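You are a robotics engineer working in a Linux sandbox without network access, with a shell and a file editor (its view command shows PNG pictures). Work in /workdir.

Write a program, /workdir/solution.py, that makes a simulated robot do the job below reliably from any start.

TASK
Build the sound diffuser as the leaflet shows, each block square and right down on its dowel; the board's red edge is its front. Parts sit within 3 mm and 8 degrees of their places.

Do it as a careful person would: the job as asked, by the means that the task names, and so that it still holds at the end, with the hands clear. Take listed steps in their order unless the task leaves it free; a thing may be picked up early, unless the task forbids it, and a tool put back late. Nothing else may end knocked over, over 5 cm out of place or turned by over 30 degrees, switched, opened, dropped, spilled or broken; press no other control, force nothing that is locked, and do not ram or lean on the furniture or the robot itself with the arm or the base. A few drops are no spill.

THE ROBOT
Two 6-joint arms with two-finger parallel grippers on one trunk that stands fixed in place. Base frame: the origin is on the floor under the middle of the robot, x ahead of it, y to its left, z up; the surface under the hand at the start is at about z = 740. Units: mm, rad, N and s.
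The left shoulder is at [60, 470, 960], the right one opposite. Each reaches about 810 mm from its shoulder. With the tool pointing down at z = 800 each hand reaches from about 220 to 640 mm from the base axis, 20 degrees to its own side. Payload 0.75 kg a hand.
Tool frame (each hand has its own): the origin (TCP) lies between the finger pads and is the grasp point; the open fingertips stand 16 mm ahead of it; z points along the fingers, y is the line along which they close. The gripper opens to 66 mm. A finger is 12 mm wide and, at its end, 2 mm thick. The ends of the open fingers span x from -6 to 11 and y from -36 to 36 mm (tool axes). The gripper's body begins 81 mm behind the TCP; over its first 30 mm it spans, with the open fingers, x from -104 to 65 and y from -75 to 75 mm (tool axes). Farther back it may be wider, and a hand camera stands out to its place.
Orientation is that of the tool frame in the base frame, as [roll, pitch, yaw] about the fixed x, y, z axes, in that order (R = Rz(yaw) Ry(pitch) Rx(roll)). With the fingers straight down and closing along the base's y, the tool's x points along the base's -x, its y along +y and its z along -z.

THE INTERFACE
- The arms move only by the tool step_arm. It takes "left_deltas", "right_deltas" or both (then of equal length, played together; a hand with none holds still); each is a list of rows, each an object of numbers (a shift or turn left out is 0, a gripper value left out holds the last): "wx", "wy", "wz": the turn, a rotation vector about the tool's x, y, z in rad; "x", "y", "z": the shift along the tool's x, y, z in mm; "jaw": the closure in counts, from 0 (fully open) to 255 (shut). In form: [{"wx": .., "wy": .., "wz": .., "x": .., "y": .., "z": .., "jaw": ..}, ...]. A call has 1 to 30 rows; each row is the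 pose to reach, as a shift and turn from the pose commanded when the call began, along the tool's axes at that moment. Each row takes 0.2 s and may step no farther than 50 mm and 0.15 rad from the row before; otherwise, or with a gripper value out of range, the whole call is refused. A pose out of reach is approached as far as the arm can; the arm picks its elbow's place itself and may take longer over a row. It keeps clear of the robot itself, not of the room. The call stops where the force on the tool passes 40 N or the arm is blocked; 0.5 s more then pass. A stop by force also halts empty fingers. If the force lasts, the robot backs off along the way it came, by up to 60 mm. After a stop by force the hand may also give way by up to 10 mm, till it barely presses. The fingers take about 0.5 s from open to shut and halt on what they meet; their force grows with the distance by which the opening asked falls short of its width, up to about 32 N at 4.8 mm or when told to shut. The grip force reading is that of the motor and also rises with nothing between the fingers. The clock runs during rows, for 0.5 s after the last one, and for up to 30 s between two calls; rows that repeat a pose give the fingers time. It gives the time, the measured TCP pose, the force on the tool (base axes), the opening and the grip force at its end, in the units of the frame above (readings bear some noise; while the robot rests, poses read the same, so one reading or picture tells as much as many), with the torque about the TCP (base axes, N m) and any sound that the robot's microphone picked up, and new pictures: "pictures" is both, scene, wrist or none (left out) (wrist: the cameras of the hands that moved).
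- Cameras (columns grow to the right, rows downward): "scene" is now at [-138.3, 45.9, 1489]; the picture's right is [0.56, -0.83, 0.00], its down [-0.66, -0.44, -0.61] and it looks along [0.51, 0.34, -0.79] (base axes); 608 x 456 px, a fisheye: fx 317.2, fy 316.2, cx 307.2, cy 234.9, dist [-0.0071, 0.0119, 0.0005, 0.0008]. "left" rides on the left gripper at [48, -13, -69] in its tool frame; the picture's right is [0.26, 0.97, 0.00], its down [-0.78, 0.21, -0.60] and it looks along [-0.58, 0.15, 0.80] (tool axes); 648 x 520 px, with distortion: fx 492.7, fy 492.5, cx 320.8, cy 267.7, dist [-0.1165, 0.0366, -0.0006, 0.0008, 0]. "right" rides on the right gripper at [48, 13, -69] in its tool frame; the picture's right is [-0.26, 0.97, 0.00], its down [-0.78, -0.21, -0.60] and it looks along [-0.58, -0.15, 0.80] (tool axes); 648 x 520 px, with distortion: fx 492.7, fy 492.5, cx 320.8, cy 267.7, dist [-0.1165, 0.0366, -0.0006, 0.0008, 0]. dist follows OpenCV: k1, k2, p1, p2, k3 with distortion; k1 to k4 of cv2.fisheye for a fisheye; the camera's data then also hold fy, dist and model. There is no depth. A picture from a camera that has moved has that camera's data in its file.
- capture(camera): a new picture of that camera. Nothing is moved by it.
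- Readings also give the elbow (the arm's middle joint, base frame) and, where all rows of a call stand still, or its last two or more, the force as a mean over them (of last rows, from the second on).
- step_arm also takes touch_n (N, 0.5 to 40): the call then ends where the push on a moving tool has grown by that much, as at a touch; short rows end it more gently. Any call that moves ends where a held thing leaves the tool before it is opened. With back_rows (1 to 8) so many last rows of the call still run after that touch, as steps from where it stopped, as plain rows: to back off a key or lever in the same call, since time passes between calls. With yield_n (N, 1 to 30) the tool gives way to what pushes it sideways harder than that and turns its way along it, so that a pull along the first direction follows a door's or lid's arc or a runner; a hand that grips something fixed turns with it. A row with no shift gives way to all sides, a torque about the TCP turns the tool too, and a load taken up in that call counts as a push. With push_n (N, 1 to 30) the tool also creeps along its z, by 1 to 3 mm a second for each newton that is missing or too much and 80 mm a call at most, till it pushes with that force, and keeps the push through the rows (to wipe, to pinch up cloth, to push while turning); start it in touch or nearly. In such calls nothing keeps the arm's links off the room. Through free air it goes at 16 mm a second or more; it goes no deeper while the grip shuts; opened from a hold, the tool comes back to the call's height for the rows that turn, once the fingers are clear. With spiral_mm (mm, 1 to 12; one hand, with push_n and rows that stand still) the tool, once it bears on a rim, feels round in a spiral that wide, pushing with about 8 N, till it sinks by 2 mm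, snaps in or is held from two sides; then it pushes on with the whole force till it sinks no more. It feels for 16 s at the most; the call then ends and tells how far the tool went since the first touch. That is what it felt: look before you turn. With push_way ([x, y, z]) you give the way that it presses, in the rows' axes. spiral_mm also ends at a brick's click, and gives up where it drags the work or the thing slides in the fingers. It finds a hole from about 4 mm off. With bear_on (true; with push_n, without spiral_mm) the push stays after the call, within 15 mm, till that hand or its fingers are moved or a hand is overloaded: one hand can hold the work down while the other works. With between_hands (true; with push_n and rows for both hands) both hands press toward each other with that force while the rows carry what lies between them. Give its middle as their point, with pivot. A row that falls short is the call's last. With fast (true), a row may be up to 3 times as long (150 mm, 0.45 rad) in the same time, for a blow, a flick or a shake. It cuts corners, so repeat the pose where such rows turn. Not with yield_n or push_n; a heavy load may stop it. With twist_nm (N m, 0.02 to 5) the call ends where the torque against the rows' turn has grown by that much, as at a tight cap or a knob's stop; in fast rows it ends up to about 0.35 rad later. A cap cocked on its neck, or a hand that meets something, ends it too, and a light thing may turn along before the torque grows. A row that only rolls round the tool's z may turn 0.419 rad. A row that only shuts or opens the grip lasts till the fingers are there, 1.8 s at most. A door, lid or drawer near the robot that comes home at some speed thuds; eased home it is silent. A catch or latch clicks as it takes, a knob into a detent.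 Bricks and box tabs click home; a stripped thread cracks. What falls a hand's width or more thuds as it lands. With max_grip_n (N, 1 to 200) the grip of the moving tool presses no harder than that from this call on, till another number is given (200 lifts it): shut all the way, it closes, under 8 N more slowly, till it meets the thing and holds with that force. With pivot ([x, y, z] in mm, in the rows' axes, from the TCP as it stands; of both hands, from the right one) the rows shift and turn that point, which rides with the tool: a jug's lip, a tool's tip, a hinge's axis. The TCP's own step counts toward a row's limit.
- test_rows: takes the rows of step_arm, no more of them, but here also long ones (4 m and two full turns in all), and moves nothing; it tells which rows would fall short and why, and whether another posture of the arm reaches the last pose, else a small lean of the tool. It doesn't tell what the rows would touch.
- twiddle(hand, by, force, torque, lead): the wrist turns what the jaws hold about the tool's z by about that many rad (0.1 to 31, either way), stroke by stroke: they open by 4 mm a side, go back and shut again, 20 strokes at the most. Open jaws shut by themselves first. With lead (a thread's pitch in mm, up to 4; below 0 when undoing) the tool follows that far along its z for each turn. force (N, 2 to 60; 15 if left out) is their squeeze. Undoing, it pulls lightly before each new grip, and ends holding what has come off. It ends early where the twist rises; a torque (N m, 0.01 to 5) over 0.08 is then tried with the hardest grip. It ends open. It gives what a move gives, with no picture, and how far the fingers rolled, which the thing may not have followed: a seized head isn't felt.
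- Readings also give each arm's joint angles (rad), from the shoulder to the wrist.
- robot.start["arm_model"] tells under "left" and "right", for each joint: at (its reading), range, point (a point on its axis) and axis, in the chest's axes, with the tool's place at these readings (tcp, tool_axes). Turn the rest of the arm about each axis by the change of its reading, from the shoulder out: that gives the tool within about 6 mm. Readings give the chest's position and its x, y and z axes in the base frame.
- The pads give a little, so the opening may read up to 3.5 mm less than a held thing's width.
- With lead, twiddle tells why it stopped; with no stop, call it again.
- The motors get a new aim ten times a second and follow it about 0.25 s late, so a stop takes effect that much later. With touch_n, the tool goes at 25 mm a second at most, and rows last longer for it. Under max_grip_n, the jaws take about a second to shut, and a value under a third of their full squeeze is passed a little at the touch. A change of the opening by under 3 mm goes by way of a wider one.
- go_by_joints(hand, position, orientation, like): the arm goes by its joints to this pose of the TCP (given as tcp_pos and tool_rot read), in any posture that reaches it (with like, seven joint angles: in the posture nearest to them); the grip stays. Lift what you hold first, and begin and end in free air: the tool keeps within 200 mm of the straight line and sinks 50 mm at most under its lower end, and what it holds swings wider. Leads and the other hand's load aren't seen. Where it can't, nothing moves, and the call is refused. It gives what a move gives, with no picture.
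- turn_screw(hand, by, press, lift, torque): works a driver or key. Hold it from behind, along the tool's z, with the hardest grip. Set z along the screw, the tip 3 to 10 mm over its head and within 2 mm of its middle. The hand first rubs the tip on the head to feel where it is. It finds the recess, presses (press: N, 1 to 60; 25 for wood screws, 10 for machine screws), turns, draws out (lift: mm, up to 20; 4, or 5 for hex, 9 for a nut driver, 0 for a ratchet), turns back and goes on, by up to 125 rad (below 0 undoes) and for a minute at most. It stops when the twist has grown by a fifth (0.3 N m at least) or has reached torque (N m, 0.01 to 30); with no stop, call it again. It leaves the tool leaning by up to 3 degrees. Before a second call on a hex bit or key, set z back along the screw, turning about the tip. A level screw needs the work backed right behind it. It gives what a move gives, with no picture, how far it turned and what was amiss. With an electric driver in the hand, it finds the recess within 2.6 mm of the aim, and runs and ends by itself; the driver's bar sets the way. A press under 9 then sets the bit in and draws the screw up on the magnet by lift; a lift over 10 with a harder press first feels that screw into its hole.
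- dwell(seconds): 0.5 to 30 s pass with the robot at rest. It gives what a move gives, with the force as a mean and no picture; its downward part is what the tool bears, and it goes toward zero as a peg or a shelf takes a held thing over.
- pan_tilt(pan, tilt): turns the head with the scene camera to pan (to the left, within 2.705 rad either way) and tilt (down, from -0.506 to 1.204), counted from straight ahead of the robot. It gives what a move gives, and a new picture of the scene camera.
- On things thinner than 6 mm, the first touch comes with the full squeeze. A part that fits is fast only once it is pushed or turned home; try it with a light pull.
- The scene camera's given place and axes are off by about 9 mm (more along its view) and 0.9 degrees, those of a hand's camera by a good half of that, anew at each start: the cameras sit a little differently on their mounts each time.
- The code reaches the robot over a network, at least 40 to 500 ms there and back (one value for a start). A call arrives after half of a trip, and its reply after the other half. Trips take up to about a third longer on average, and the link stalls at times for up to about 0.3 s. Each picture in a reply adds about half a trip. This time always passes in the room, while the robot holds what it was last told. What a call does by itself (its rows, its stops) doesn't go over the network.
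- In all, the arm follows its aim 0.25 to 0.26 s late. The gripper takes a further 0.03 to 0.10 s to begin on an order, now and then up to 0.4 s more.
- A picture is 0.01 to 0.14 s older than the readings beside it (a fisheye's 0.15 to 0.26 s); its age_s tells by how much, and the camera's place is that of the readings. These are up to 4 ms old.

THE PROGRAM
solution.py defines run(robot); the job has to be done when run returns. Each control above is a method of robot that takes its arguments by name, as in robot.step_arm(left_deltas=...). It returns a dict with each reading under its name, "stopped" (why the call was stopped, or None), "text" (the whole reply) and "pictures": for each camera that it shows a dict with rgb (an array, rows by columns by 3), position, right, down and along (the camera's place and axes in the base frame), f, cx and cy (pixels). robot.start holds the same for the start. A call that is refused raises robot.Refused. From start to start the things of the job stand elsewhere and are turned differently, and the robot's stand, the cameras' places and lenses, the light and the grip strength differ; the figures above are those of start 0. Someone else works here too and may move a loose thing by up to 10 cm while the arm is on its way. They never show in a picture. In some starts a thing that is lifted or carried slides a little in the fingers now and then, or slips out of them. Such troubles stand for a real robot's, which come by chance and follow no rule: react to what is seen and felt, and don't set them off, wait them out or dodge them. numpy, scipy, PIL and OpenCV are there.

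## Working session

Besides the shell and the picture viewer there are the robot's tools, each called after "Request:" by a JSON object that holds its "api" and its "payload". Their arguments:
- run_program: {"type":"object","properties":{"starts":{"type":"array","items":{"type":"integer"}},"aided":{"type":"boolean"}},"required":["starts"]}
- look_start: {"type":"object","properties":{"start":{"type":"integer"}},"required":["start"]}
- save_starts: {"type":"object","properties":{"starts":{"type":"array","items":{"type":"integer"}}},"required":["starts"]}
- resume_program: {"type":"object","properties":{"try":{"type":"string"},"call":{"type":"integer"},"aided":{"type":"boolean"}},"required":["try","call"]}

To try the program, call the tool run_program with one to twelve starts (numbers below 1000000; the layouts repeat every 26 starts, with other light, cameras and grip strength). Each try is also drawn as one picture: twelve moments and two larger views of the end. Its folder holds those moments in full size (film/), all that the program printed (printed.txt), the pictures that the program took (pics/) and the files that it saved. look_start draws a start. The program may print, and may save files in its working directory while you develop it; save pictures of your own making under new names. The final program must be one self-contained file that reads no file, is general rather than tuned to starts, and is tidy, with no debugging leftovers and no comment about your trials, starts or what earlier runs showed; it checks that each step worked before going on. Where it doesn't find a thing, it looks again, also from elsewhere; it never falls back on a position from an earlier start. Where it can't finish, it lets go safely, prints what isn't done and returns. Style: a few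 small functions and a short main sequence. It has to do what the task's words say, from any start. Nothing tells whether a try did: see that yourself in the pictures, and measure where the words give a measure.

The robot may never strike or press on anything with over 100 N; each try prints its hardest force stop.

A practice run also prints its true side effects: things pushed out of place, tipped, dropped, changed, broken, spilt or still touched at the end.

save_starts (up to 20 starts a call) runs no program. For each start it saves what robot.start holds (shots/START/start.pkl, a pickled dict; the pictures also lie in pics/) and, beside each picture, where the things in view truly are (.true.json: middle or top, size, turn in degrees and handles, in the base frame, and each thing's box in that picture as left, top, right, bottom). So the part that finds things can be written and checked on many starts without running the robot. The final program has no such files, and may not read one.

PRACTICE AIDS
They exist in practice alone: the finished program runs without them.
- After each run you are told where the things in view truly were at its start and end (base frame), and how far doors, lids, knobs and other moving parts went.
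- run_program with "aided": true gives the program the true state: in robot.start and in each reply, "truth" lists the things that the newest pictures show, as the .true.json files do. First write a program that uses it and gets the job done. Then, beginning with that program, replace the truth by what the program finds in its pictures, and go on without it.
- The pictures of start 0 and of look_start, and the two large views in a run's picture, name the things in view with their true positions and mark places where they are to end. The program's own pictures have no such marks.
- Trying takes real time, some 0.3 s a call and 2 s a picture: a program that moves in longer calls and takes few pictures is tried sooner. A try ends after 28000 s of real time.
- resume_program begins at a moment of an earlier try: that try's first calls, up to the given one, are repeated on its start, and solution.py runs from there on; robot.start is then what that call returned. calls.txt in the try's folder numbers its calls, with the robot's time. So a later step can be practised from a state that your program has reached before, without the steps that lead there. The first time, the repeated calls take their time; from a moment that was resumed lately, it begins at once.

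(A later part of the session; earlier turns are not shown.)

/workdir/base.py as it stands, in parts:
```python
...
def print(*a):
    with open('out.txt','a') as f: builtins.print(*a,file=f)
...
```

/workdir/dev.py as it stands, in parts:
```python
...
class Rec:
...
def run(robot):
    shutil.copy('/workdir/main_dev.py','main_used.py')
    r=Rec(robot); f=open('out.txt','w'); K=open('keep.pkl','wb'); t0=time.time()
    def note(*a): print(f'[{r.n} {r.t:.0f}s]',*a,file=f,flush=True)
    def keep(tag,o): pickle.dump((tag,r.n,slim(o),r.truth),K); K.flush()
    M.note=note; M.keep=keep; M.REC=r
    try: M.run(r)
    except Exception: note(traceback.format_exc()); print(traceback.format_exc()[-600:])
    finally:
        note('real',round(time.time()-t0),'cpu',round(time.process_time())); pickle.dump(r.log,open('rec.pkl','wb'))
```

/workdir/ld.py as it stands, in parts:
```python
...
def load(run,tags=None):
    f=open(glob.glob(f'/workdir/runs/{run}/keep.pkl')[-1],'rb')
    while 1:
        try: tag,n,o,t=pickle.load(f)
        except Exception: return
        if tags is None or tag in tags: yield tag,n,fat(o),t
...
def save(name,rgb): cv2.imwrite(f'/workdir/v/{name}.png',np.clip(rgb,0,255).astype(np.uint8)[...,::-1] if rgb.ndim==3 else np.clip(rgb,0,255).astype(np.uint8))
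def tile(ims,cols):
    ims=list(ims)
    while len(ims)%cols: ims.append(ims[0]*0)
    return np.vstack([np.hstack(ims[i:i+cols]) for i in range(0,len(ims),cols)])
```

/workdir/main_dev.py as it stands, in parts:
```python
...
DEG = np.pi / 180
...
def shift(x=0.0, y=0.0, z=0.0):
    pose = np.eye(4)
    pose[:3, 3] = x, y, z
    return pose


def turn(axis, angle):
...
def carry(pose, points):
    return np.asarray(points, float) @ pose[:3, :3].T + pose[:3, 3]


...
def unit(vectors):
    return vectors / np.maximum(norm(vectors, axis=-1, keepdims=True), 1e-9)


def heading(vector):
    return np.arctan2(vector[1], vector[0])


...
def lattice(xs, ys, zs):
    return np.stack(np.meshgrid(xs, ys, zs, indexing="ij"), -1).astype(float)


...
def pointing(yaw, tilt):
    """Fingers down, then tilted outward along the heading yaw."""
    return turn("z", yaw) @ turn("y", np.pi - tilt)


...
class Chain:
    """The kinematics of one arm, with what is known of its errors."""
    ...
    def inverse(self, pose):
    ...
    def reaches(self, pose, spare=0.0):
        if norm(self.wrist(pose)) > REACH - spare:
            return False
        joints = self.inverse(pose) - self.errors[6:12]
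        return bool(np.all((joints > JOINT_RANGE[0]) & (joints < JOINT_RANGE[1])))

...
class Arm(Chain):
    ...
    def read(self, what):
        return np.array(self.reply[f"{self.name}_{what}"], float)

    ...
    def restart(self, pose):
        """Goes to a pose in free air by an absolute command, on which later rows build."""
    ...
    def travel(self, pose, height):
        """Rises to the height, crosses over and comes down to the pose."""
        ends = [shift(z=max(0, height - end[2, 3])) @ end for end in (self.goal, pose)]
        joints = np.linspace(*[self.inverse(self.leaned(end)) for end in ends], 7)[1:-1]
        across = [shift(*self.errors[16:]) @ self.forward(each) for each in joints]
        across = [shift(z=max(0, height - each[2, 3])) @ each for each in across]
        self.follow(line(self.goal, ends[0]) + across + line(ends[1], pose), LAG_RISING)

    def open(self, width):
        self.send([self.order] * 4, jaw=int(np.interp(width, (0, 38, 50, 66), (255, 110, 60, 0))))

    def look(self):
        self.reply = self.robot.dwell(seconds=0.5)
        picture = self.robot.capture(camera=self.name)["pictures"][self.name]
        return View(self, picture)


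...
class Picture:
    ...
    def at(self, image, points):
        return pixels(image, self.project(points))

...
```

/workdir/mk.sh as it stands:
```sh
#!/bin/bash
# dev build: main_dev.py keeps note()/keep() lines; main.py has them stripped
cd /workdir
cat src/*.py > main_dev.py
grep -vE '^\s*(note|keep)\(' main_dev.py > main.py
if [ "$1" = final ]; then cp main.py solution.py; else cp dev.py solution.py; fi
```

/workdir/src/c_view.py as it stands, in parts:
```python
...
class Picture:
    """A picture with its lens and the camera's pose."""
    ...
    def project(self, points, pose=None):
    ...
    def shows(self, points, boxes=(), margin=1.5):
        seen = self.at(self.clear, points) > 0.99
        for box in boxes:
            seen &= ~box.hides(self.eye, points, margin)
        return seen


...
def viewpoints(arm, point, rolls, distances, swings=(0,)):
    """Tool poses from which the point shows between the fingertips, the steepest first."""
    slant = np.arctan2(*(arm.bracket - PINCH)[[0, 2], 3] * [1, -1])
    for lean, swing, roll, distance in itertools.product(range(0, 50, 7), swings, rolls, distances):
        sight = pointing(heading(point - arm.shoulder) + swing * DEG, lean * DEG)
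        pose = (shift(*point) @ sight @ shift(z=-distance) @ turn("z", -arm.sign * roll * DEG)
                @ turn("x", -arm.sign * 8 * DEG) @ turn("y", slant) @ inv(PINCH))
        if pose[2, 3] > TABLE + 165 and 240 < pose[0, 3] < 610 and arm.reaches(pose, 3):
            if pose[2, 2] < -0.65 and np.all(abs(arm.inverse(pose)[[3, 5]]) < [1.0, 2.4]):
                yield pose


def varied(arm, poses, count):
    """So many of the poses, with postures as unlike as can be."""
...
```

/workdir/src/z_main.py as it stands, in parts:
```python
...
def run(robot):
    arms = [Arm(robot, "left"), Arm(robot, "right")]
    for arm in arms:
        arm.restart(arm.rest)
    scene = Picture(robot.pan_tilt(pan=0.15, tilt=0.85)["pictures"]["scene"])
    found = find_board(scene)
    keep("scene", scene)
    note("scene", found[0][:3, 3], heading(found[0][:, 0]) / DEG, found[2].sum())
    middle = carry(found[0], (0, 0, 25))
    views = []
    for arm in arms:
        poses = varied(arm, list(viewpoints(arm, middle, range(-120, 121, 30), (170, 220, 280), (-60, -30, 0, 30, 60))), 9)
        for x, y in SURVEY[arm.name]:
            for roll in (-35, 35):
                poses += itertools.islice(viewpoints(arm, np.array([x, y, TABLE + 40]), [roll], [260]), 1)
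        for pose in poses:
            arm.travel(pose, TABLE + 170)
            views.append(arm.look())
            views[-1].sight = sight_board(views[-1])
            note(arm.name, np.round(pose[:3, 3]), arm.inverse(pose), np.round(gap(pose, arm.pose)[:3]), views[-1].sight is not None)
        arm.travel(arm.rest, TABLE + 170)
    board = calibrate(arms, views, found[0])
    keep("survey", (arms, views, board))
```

View /workdir/v/m2.png

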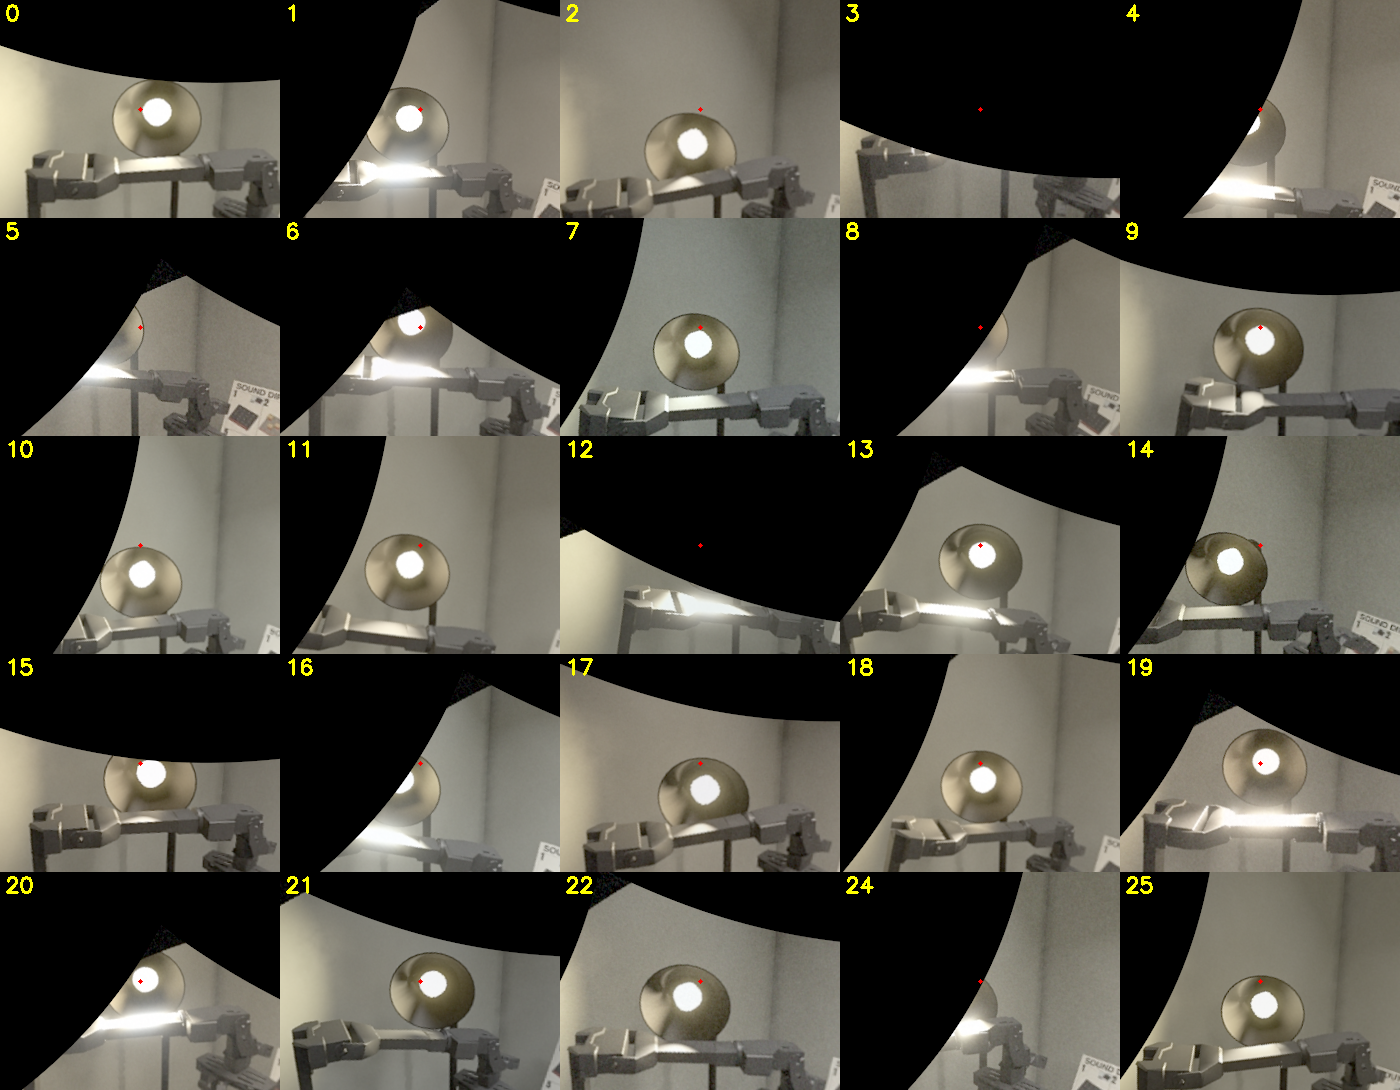

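```bash
cd /workdir && cp src/z_main.py z_survey.py && python3 - <<'EOF'
s=open('/workdir/src/z_main.py').read()
s=s.replace('''    for arm in arms:
        arm.restart(arm.rest)
''','''    arms[0].restart(shift(230, 200, 1020) @ pointing(0, 0))
    arms[0].restart(shift(130, 150, 980) @ pointing(-1, 0))
    arms = arms[1:]
    arms[0].restart(arms[0].rest)
    keep("lampscene", Picture(robot.pan_tilt(pan=0.75, tilt=0.35)["pictures"]["scene"]))
''').replace("for roll in (-35, 35):","for roll in ():").replace("240 < pose","240 < pose")
s+='''    arm = arms[0]
    lamp = np.array([280, 450, 1290.])
    for eye in ((330, -120, 1250), (560, -60, 1270), (600, 60, 1150), (420, 120, 1020), (400, 100, 1300)):
        way = lamp - eye
        pose = shift(*eye) @ pointing(heading(way), np.pi / 2 + np.arcsin(unit(way)[2]) - 0.55)
        note(arm.reaches(pose), arm.inverse(pose))
        if arm.reaches(pose):
            arm.travel(pose, 1000)
            keep("lamp", arm.look())
'''
s=s.replace("poses = varied(arm, list(viewpoints(arm, middle, range(-120, 121, 30), (170, 220, 280), (-60, -30, 0, 30, 60))), 9)","poses = varied(arm, [p for p in viewpoints(arm, middle, range(-120, 121, 30), (170, 220, 280), (-60, -30, 0, 30, 60)) if p[0,3]>350], 12)")
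open('/workdir/src/z_main.py','w').write(s)
s=open('/workdir/dev.py').read()
s=s.replace("print(traceback.format_exc()[-600:])","print('CRASH',traceback.format_exc()[-120:])")
open('/workdir/dev.py','w').write(s)
EOF
./mk.sh; cat > t1.py <<'EOF'
from ld import *
arm=Chain('right');lamp = np.array([280, 450, 1290.])
for eye in ((330, -120, 1250), (560, -60, 1270), (600, 60, 1150), (420, 120, 1020), (400, 100, 1300)):
    way = lamp - eye
    pose = shift(*eye) @ pointing(heading(way), np.pi / 2 + np.arcsin(unit(way)[2]) - 0.55)
    print(arm.reaches(pose), arm.inverse(pose))
EOF
python3 t1.py
```

```text
True [ 0.55 -0.05  1.35  0.97  1.31 -1.11]
False [ 0.42  0.7   0.41  1.13  1.86 -1.2 ]
False [ 0.52  0.96  0.41  1.32  1.78 -1.42]
True [ 0.75  1.15  0.5   1.7   1.23 -1.7 ]
False [ 0.81  0.6   0.41  0.84  1.53 -0.85]
```

```bash
cd /workdir && sed -i 's/for eye in (.*/for eye in ((330, -120, 1250), (540, -90, 1230), (580, -10, 1130), (420, 120, 1020), (380, 50, 1250), (620, -150, 1150)):/' src/z_main.py t1.py && ./mk.sh && python3 t1.py
```

```text
True [ 0.55 -0.05  1.35  0.97  1.31 -1.11]
False [ 0.37  0.73  0.41  1.18  1.82 -1.21]
False [ 0.45  0.96  0.41  1.33  1.75 -1.41]
True [ 0.75  1.15  0.5   1.7   1.23 -1.7 ]
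False [ 0.76  0.62  0.41  0.91  1.41 -0.86]
False [ 0.24  0.9   0.41  1.29  1.92 -1.41]
```

Request:
{"api": "run_program", "payload": {"starts": [7,21], "aided": true}}

```text
start 7: the program ran to its end; ended at 9 s after 5 calls; force stops 0; side effects: none; picture: runs/009_start7/film.png
truly, at the start (base frame, mm): dowelled board middle [530.0, 130.0, 755.0], turned -90.0 degrees; short cream block middle [366.0, 256.0, 752.0], turned -106.0 degrees; short cream block middle [377.0, -1.0, 752.0], turned -73.0 degrees; short cream block middle [367.0, -136.0, 752.0], turned -71.0 degrees; short cream block middle [532.0, 338.0, 752.0], turned -93.0 degrees; teal block middle [390.0, 177.0, 777.0], turned 157.0 degrees; teal block middle [469.0, -25.0, 777.0], turned -87.0 degrees; orange block middle [476.0, -93.0, 765.0], turned -89.0 degrees; teal block middle [594.0, 354.0, 777.0], turned -79.0 degrees; teal block middle [495.0, 264.0, 777.0], turned 133.0 degrees; tall brown block middle [530.0, -20.0, 790.0], turned -149.0 degrees; orange block middle [558.0, -121.0, 765.0], turned -118.0 degrees; orange block middle [652.0, 322.0, 765.0], turned -86.0 degrees; tall brown block middle [616.0, 260.0, 790.0], turned -71.0 degrees; tall brown block middle [679.0, 23.0, 790.0], turned -96.0 degrees; tall brown block middle [650.0, -115.0, 790.0], turned -114.0 degrees
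truly, at the end (base frame, mm): dowelled board middle [530.0, 130.0, 755.0], turned -90.0 degrees; short cream block middle [366.0, 256.0, 752.0], turned -106.0 degrees; short cream block middle [377.0, -1.0, 752.0], turned -73.0 degrees; short cream block middle [367.0, -136.0, 752.0], turned -71.0 degrees; short cream block middle [532.0, 338.0, 752.0], turned -93.0 degrees; teal block middle [390.0, 177.0, 777.0], turned 157.0 degrees; teal block middle [469.0, -25.0, 777.0], turned -87.0 degrees; orange block middle [476.0, -93.0, 765.0], turned -89.0 degrees; teal block middle [594.0, 354.0, 777.0], turned -79.0 degrees; teal block middle [495.0, 264.0, 777.0], turned 133.0 degrees; tall brown block middle [530.0, -20.0, 790.0], turned -149.0 degrees; orange block middle [558.0, -121.0, 765.0], turned -118.0 degrees; orange block middle [652.0, 322.0, 765.0], turned -86.0 degrees; tall brown block middle [616.0, 260.0, 790.0], turned -71.0 degrees; tall brown block middle [679.0, 23.0, 790.0], turned -96.0 degrees; tall brown block middle [650.0, -115.0, 790.0], turned -114.0 degrees
CRASH ing(found[0][:, 0]) / DEG, found[2].sum())
                  ~~~~~^^^
TypeError: 'NoneType' object is not subscriptable

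start 21: the program ran to its end; ended at 10 s after 5 calls; force stops 0; side effects: none; picture: runs/009_start21/film.png
truly, at the start (base frame, mm): dowelled board middle [538.0, 120.0, 755.0], turned -88.0 degrees; short cream block middle [402.0, 284.0, 752.0], turned 70.0 degrees; short cream block middle [395.0, -4.0, 752.0], turned -118.0 degrees; short cream block middle [371.0, -95.0, 752.0], turned -50.0 degrees; short cream block middle [467.0, 325.0, 752.0], turned -107.0 degrees; teal block middle [348.0, 190.0, 777.0], turned -87.0 degrees; teal block middle [359.0, 110.0, 777.0], turned -66.0 degrees; orange block middle [465.0, -32.0, 765.0], turned -105.0 degrees; teal block middle [585.0, 377.0, 777.0], turned -83.0 degrees; teal block middle [509.0, 258.0, 777.0], turned -115.0 degrees; tall brown block middle [539.0, -29.0, 790.0], turned -99.0 degrees; orange block middle [479.0, -102.0, 765.0], turned -108.0 degrees; orange block middle [667.0, 367.0, 765.0], turned 47.0 degrees; tall brown block middle [656.0, 279.0, 790.0], turned -48.0 degrees; tall brown block middle [671.0, -16.0, 790.0], turned -93.0 degrees; tall brown block middle [657.0, -104.0, 790.0], turned -66.0 degrees
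truly, at the end (base frame, mm): dowelled board middle [538.0, 120.0, 755.0], turned -88.0 degrees; short cream block middle [402.0, 284.0, 752.0], turned 70.0 degrees; short cream block middle [395.0, -4.0, 752.0], turned -118.0 degrees; short cream block middle [371.0, -95.0, 752.0], turned -50.0 degrees; short cream block middle [467.0, 325.0, 752.0], turned -107.0 degrees; teal block middle [348.0, 190.0, 777.0], turned -87.0 degrees; teal block middle [359.0, 110.0, 777.0], turned -66.0 degrees; orange block middle [465.0, -32.0, 765.0], turned -105.0 degrees; teal block middle [585.0, 377.0, 777.0], turned -83.0 degrees; teal block middle [509.0, 258.0, 777.0], turned -115.0 degrees; tall brown block middle [539.0, -29.0, 790.0], turned -99.0 degrees; orange block middle [479.0, -102.0, 765.0], turned -108.0 degrees; orange block middle [667.0, 367.0, 765.0], turned 47.0 degrees; tall brown block middle [656.0, 279.0, 790.0], turned -48.0 degrees; tall brown block middle [671.0, -16.0, 790.0], turned -93.0 degrees; tall brown block middle [657.0, -104.0, 790.0], turned -66.0 degrees
CRASH ing(found[0][:, 0]) / DEG, found[2].sum())
                  ~~~~~^^^
TypeError: 'NoneType' object is not subscriptable
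```

```bash
cd /workdir && for d in runs/009*; do echo $d; grep -E "calibrated|REPLY|Trace|Error" $d/out.txt | cut -c1-90; done; cat > t1.py <<'EOF'
from ld import *
ims=[]
for tag,n,v,t in load('009_start7',('lamp','lampscene')):
    im=v.rgb if tag=='lampscene' else v.rgb[::-1,::-1]
    ims.append(cv2.resize(255*(im/255)**.6,(432,346)))
    print([x for x in t if 'lamp' in x['name']])
save('m',tile(ims,4))
EOF
python3 t1.py
```

```text
runs/009_start21
[5 10s] Traceback (most recent call last):
TypeError: 'NoneType' object is not subscriptable
runs/009_start7
[5 9s] Traceback (most recent call last):
TypeError: 'NoneType' object is not subscriptable
[]
```

View /workdir/v/m.png

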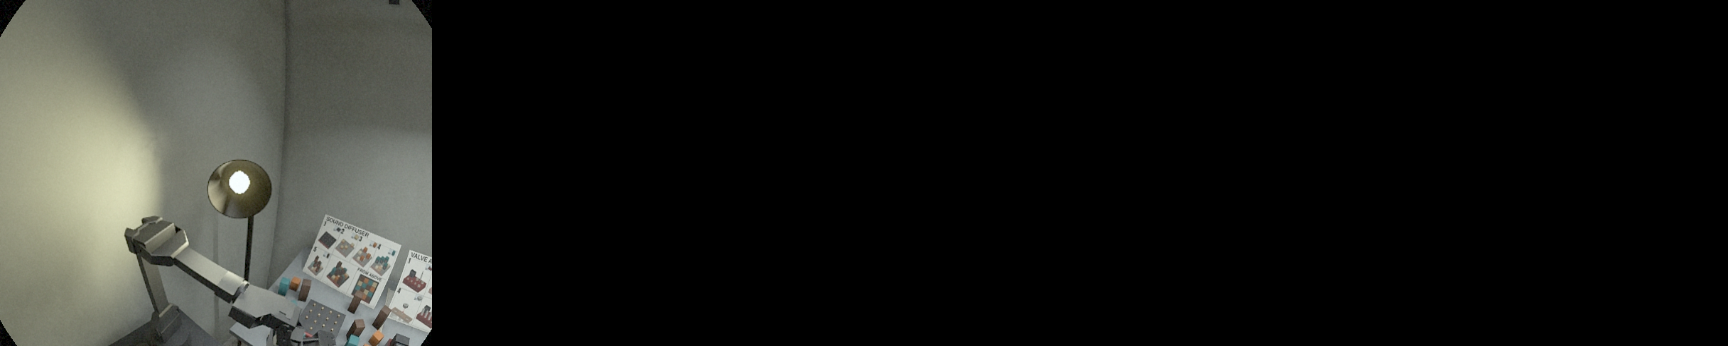

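```bash
cd /workdir && python3 - <<'EOF'
s=open('/workdir/src/z_main.py').read()
s=s.replace('''    arms[0].restart(shift(230, 200, 1020) @ pointing(0, 0))
    arms[0].restart(shift(130, 150, 980) @ pointing(-1, 0))
    arms = arms[1:]
    arms[0].restart(arms[0].rest)
    keep("lampscene", Picture(robot.pan_tilt(pan=0.75, tilt=0.35)["pictures"]["scene"]))
''','''    for arm in arms:
        arm.restart(arm.rest)
''').replace('''    views = []
''','''    views = []
    arms[0].restart(shift(130, 200, 980) @ pointing(-1, 0))
    arms = arms[1:]
    keep("lampscene", Picture(robot.pan_tilt(pan=0.75, tilt=0.35)["pictures"]["scene"]))
''')
i=s.index("        pose = shift(*eye)")
s=s[:i]+'''        poses = [shift(*eye) @ pointing(heading(way), np.pi / 2 + np.arcsin(unit(way)[2])) @ turn("z", r * DEG) @ turn("y", 0.5) for r in (0, 30, -30, 60, -60, 90, -90, 120, -120)]
        for pose in [p for p in poses if arm.reaches(p)][:1]:
            arm.travel(pose, 1000)
            keep("lamp", arm.look())
'''
open('/workdir/src/z_main.py','w').write(s)
EOF
./mk.sh; cat > t2.py <<'EOF'
from ld import *
arm=Chain('right');lamp = np.array([280, 450, 1290.])
for eye in ((330, -120, 1250), (540, -90, 1230), (580, -10, 1130), (420, 120, 1020), (380, 50, 1250), (620, -150, 1150)):
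    way = lamp - eye
    poses = [shift(*eye) @ pointing(heading(way), np.pi / 2 + np.arcsin(unit(way)[2])) @ turn("z", r * DEG) @ turn("y", 0.5) for r in (0, 30, -30, 60, -60, 90, -90, 120, -120)]
    print([arm.inverse(p) for p in poses if arm.reaches(p)][:1])
EOF
python3 t2.py
```

```text
[array([ 0.53, -0.07,  1.4 ,  1.03,  1.28, -1.15])]
[array([ 0.36,  0.68,  0.54,  1.3 ,  1.31, -2.21])]
[]
[array([ 0.75,  1.17,  0.51,  1.76,  1.24, -1.73])]
[array([ 0.81,  0.43,  0.78,  0.86,  1.02, -1.4 ])]
[array([0.24, 1.  , 0.59, 2.  , 1.4 , 2.67])]
```

Request:
{"api": "run_program", "payload": {"starts": [7,21], "aided": true}}

```text
start 7: the program ran to its end; ended at 130 s after 58 calls; force stops 0; side effects: none; picture: runs/010_start7/film.png
truly, at the start (base frame, mm): dowelled board middle [530.0, 130.0, 755.0], turned -90.0 degrees; short cream block middle [366.0, 256.0, 752.0], turned -106.0 degrees; short cream block middle [377.0, -1.0, 752.0], turned -73.0 degrees; short cream block middle [367.0, -136.0, 752.0], turned -71.0 degrees; short cream block middle [532.0, 338.0, 752.0], turned -93.0 degrees; teal block middle [390.0, 177.0, 777.0], turned 157.0 degrees; teal block middle [469.0, -25.0, 777.0], turned -87.0 degrees; orange block middle [476.0, -93.0, 765.0], turned -89.0 degrees; teal block middle [594.0, 354.0, 777.0], turned -79.0 degrees; teal block middle [495.0, 264.0, 777.0], turned 133.0 degrees; tall brown block middle [530.0, -20.0, 790.0], turned -149.0 degrees; orange block middle [558.0, -121.0, 765.0], turned -118.0 degrees; orange block middle [652.0, 322.0, 765.0], turned -86.0 degrees; tall brown block middle [616.0, 260.0, 790.0], turned -71.0 degrees; tall brown block middle [679.0, 23.0, 790.0], turned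 -96.0 degrees; tall brown block middle [650.0, -115.0, 790.0], turned -114.0 degrees
truly, at the end (base frame, mm): dowelled board middle [530.0, 130.0, 755.0], turned -90.0 degrees; short cream block middle [366.0, 256.0, 752.0], turned -106.0 degrees; short cream block middle [377.0, -1.0, 752.0], turned -73.0 degrees; short cream block middle [367.0, -136.0, 752.0], turned -71.0 degrees; short cream block middle [532.0, 338.0, 752.0], turned -93.0 degrees; teal block middle [390.0, 177.0, 777.0], turned 157.0 degrees; teal block middle [469.0, -25.0, 777.0], turned -87.0 degrees; orange block middle [476.0, -93.0, 765.0], turned -89.0 degrees; teal block middle [594.0, 354.0, 777.0], turned -79.0 degrees; teal block middle [495.0, 264.0, 777.0], turned 133.0 degrees; tall brown block middle [530.0, -20.0, 790.0], turned -149.0 degrees; orange block middle [558.0, -121.0, 765.0], turned -118.0 degrees; orange block middle [652.0, 322.0, 765.0], turned -86.0 degrees; tall brown block middle [616.0, 260.0, 790.0], turned -71.0 degrees; tall brown block middle [679.0, 23.0, 790.0], turned -96.0 degrees; tall brown block middle [650.0, -115.0, 790.0], turned -114.0 degrees

start 21: the program ran to its end; ended at 129 s after 58 calls; force stops 0; side effects: none; picture: runs/010_start21/film.png
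truly, at the start (base frame, mm): dowelled board middle [538.0, 120.0, 755.0], turned -88.0 degrees; short cream block middle [402.0, 284.0, 752.0], turned 70.0 degrees; short cream block middle [395.0, -4.0, 752.0], turned -118.0 degrees; short cream block middle [371.0, -95.0, 752.0], turned -50.0 degrees; short cream block middle [467.0, 325.0, 752.0], turned -107.0 degrees; teal block middle [348.0, 190.0, 777.0], turned -87.0 degrees; teal block middle [359.0, 110.0, 777.0], turned -66.0 degrees; orange block middle [465.0, -32.0, 765.0], turned -105.0 degrees; teal block middle [585.0, 377.0, 777.0], turned -83.0 degrees; teal block middle [509.0, 258.0, 777.0], turned -115.0 degrees; tall brown block middle [539.0, -29.0, 790.0], turned -99.0 degrees; orange block middle [479.0, -102.0, 765.0], turned -108.0 degrees; orange block middle [667.0, 367.0, 765.0], turned 47.0 degrees; tall brown block middle [656.0, 279.0, 790.0], turned -48.0 degrees; tall brown block middle [671.0, -16.0, 790.0], turned -93.0 degrees; tall brown block middle [657.0, -104.0, 790.0], turned -66.0 degrees
truly, at the end (base frame, mm): dowelled board middle [538.0, 120.0, 755.0], turned -88.0 degrees; short cream block middle [402.0, 284.0, 752.0], turned 70.0 degrees; short cream block middle [395.0, -4.0, 752.0], turned -118.0 degrees; short cream block middle [371.0, -95.0, 752.0], turned -50.0 degrees; short cream block middle [467.0, 325.0, 752.0], turned -107.0 degrees; teal block middle [348.0, 190.0, 777.0], turned -87.0 degrees; teal block middle [359.0, 110.0, 777.0], turned -66.0 degrees; orange block middle [465.0, -32.0, 765.0], turned -105.0 degrees; teal block middle [585.0, 377.0, 777.0], turned -83.0 degrees; teal block middle [509.0, 258.0, 777.0], turned -115.0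 degrees; tall brown block middle [539.0, -29.0, 790.0], turned -99.0 degrees; orange block middle [479.0, -102.0, 765.0], turned -108.0 degrees; orange block middle [667.0, 367.0, 765.0], turned 47.0 degrees; tall brown block middle [656.0, 279.0, 790.0], turned -48.0 degrees; tall brown block middle [671.0, -16.0, 790.0], turned -93.0 degrees; tall brown block middle [657.0, -104.0, 790.0], turned -66.0 degrees
```

```bash
cd /workdir && for d in runs/010*; do echo $d; grep -E "calibrated|REPLY|Trace|Error" $d/out.txt | cut -c1-90; done; sed -i 's/009_/010_/' t1.py; python3 t1.py | tail -1
```

```text
runs/010_start21
[42 86s] calibrated 11 12 21 [0.76 1.29 0.46 0.85 0.92 0.94] 0.1 [ 0.7  0.1 -2.   0.1 -1. 
runs/010_start7
[42 88s] calibrated 11 12 22 [0.82 0.74 0.56 0.62 0.51 0.97] 0.08 [ 1.   0.4 -1.6  0.1 -0.
[]
```

View /workdir/v/m.png

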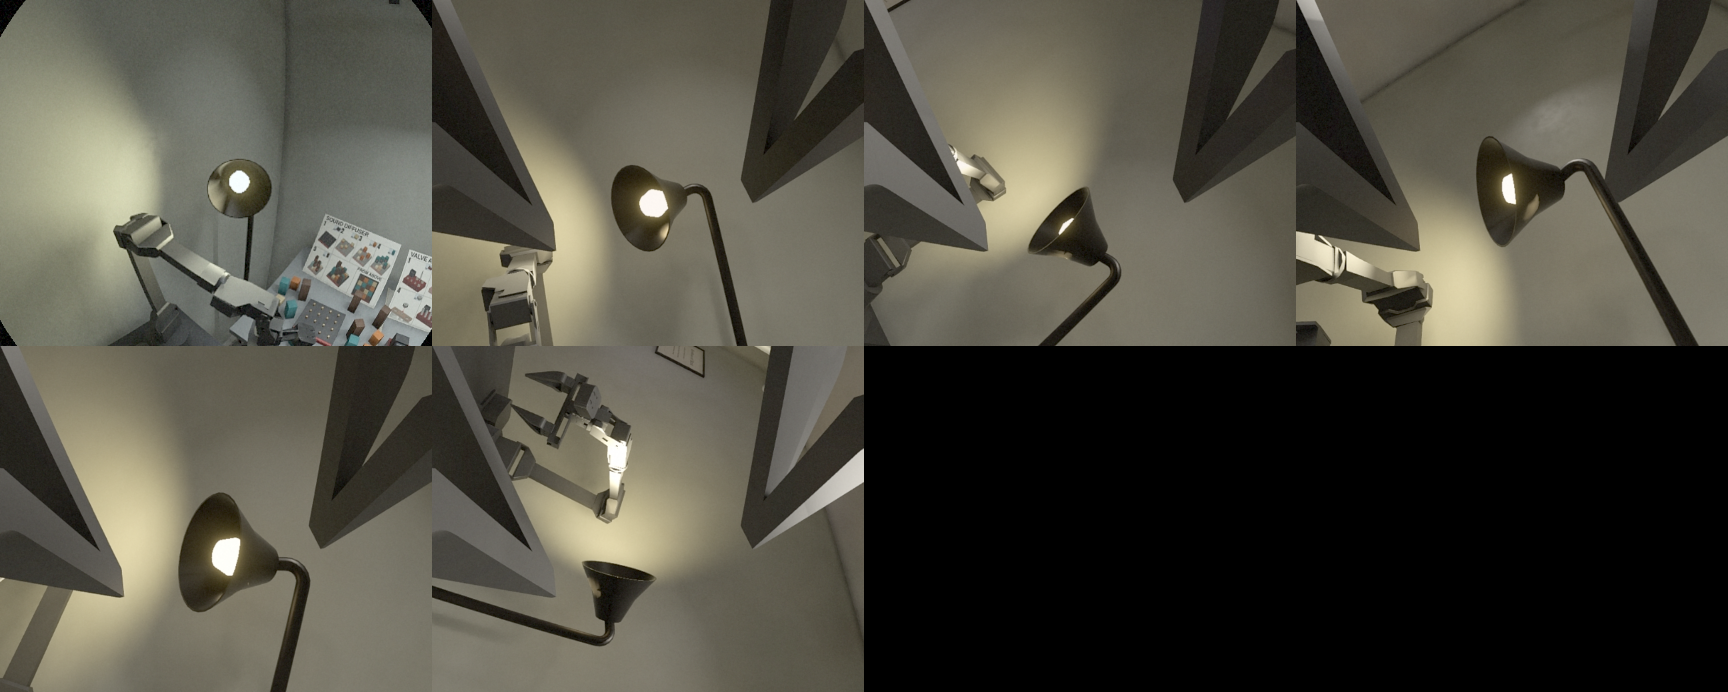

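```bash
cd /workdir && cat > t1.py <<'EOF'
from ld import *
from scipy.optimize import minimize
out=[]
for run in ('010_start7','010_start21'):
    V=[v for tag,n,v,t in load(run,('lamp',))]; S=next(load(run,('lampscene',)))[2]
    g=lattice(np.arange(150,600,5.),np.arange(300,700,5.),np.arange(950,1450,5.))
    keep=np.ones(g.shape[:3],bool);cnt=np.zeros(g.shape[:3]);MS=[]
    for v in V:
        b=cv2.GaussianBlur(v.rgb[...,2],(0,0),1); m=b<0.55*cv2.medianBlur(b.astype(np.uint8),251)
        m=ndimage.binary_fill_holes(ndimage.binary_closing(m,iterations=2)).astype(np.float32);MS.append(m)
        sh=v.shows(g); keep&=(v.at(m,g)>.3)|~sh; cnt+=sh
    P=g[keep&(cnt>=3)]
    im=np.zeros((500,1350,3))
    for p in P:
        x,y,z=(p-[150,300,950]).astype(int)
        im[495-z:500-z,x:x+5]+=9; im[495-z:500-z,450+y:455+y]+=9; im[445-x:450-x,1300-y:1305-y]+=9
    out.append(im)
    for z in range(1000,1400,40):
        Q=P[P[:,2]==z]
        if len(Q): print(z,Q.min(0)[:2],Q.max(0)[:2],end=';')
    th=np.linspace(0,2*np.pi,40)
    def cone(x):
        T=shift(*x[:3])@turn('z',x[3]*DEG)@turn('y',x[4]*DEG)
        return carry(T,np.r_[np.c_[0*th,x[5]*np.cos(th),x[5]*np.sin(th)],np.c_[0*th+x[7],x[6]*np.cos(th),x[6]*np.sin(th)]])
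    def cost(x):
        c=0
        for v,m in zip(V,MS):
            a=np.zeros(m.shape,np.uint8); cv2.fillConvexPoly(a,cv2.convexHull((v.project(cone(x))*16).astype(np.int32)),255,cv2.LINE_AA,4); c+=(a/255*(1-2*m)).sum()
        return c
    c=P[P[:,2]>1220].mean(0); x=minimize(cost,[c[0]-30,c[1]-30,c[2],45,0,80,35,90],method='Powell',options=dict(maxfev=1500)).x
    print('\ncone',x)
    m=(S.rgb.min(2)>235); l,n=ndimage.label(m); k=np.argmax(np.bincount(l.ravel())[1:])+1; r,c=ndimage.center_of_mass(l==k); print('bulb px',c,r,'rad',np.sqrt((l==k).sum()/np.pi),'rim centre px',S.project(x[:3]),S.eye)
    v=V[0]; m=(v.rgb.min(2)>235); l,n=ndimage.label(m); k=np.argmax(np.bincount(l.ravel())[1:])+1; r2,c2=ndimage.center_of_mass(l==k)
    f=least_squares(lambda p:np.r_[S.project(p)-[c,r],v.project(p)-[c2,r2]],x[:3]); print('bulb',f.x,f.fun,np.sqrt((l==k).sum()/np.pi)/492*norm(f.x-v.eye))
save('m',np.vstack(out)[::2,::2])
EOF
python3 t1.py
```

```text
1040 [455. 430.] [470. 495.];1080 [455. 430.] [470. 500.];1120 [455. 425.] [470. 495.];1160 [455. 425.] [470. 500.];1200 [455. 430.] [470. 500.];1240 [290. 335.] [470. 500.];1280 [265. 305.] [470. 520.];1320 [255. 325.] [460. 585.];1360 [255. 355.] [380. 630.];
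cone [ 311.58  407.84 1301.63   35.07   -7.47   81.79   12.81  132.52]
bulb px 336.27689594356264 239.11992945326278 rad 13.434347973244154 rim centre px [336.47 253.92] [-130.2   71.7 1543.1]
bulb [ 368.53  452.7  1305.2 ] [ 0.19 -0.4   0.09 -0.27] 3.110512131724255
1040 [465. 440.] [480. 505.];1080 [465. 435.] [480. 510.];1120 [465. 440.] [480. 505.];1160 [465. 440.] [480. 510.];1200 [465. 440.] [480. 505.];1240 [300. 370.] [480. 510.];1280 [275. 300.] [480. 525.];1320 [265. 325.] [475. 585.];1360 [265. 355.] [395. 640.];
cone [ 320.31  410.73 1303.56   35.19   -6.82   82.67   13.28  131.44]
bulb px 330.4649681528662 234.38641188959662 rad 12.244343853084386 rim centre px [337.64 251.78] [-130.1   71.6 1543.2]
bulb [ 360.46  463.8  1311.16] [-0.89  1.93 -0.43  1.33] 27.866627706992855
```

View /workdir/v/m.png

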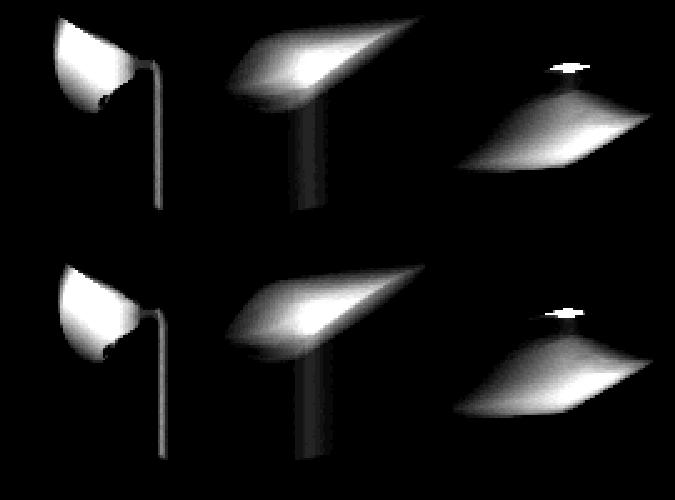

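```bash
cd /workdir && cat > t1.py <<'EOF'
from ld import *
from scipy.optimize import minimize
out=[]
for run in ('010_start7','010_start21'):
    V=[v for tag,n,v,t in load(run,('lamp',))]; S=next(load(run,('lampscene',)))[2]
    MS=[]
    for v in V:
        b=cv2.GaussianBlur(v.rgb[...,2],(0,0),1); m=b<0.55*cv2.medianBlur(b.astype(np.uint8),251)
        m=ndimage.binary_fill_holes(ndimage.binary_closing(m,iterations=2)).astype(np.float32);MS.append(m)
    th=np.linspace(0,2*np.pi,40)
    def ring(x,d,r):
        T=shift(*x[:3])@turn('z',x[3]*DEG)@turn('y',x[4]*DEG)
        return carry(T,np.c_[0*th+d,r*np.cos(th),r*np.sin(th)])
    def parts(x):
        pole=lambda z: np.c_[x[9]+x[11]*np.cos(th),x[10]+x[11]*np.sin(th),0*th+z]
        return [np.r_[ring(x,0,x[5]),ring(x,50,x[6])],np.r_[ring(x,50,x[6]),ring(x,x[7],x[8])],np.r_[pole(1080),pole(1290)]]
    def cost(x):
        c=0
        for v,m in zip(V,MS):
            a=np.zeros(m.shape,np.uint8)
            for p in parts(x): cv2.fillConvexPoly(a,cv2.convexHull((v.project(p)*16).astype(np.int32)),255,cv2.LINE_AA,4)
            c+=(a*(1-2*m)).sum()/255
        return c
    x=np.array([320,435,1300,12,-8,82,48,110,28,467,468,9.])
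    for k in range(3):
        r=minimize(cost,x,method='Nelder-Mead',options=dict(maxfev=900,adaptive=True,initial_simplex=np.r_[[x],x+np.eye(12)*6/(k+1)])); x=r.x
    print('cone',x,r.fun,S.project(x[:3]))
    for v in V+[S]:
        im=np.ascontiguousarray(255*(v.rgb/255)**.6)
        for p in parts(x):
            for u in v.project(p).round().astype(int): cv2.circle(im,tuple(u),0,(0,255,0))
        c=v.project(x[:3]).astype(int); out.append(cv2.getRectSubPix(im,(260,240),(float(c[0]),float(c[1]))))
save('m',tile(out,6))
EOF
python3 t1.py
```

```text
cone [ 314.63  407.72 1301.24   36.92   -7.92   83.86   48.79  114.8    25.14  462.46  462.07    9.83] -67907.359375 [337.5  253.66]
cone [ 322.47  410.82 1302.66   36.17   -7.28   84.57   49.04  117.92   23.22  471.74  467.64    9.8 ] -67772.8984375 [338.27 251.87]
```

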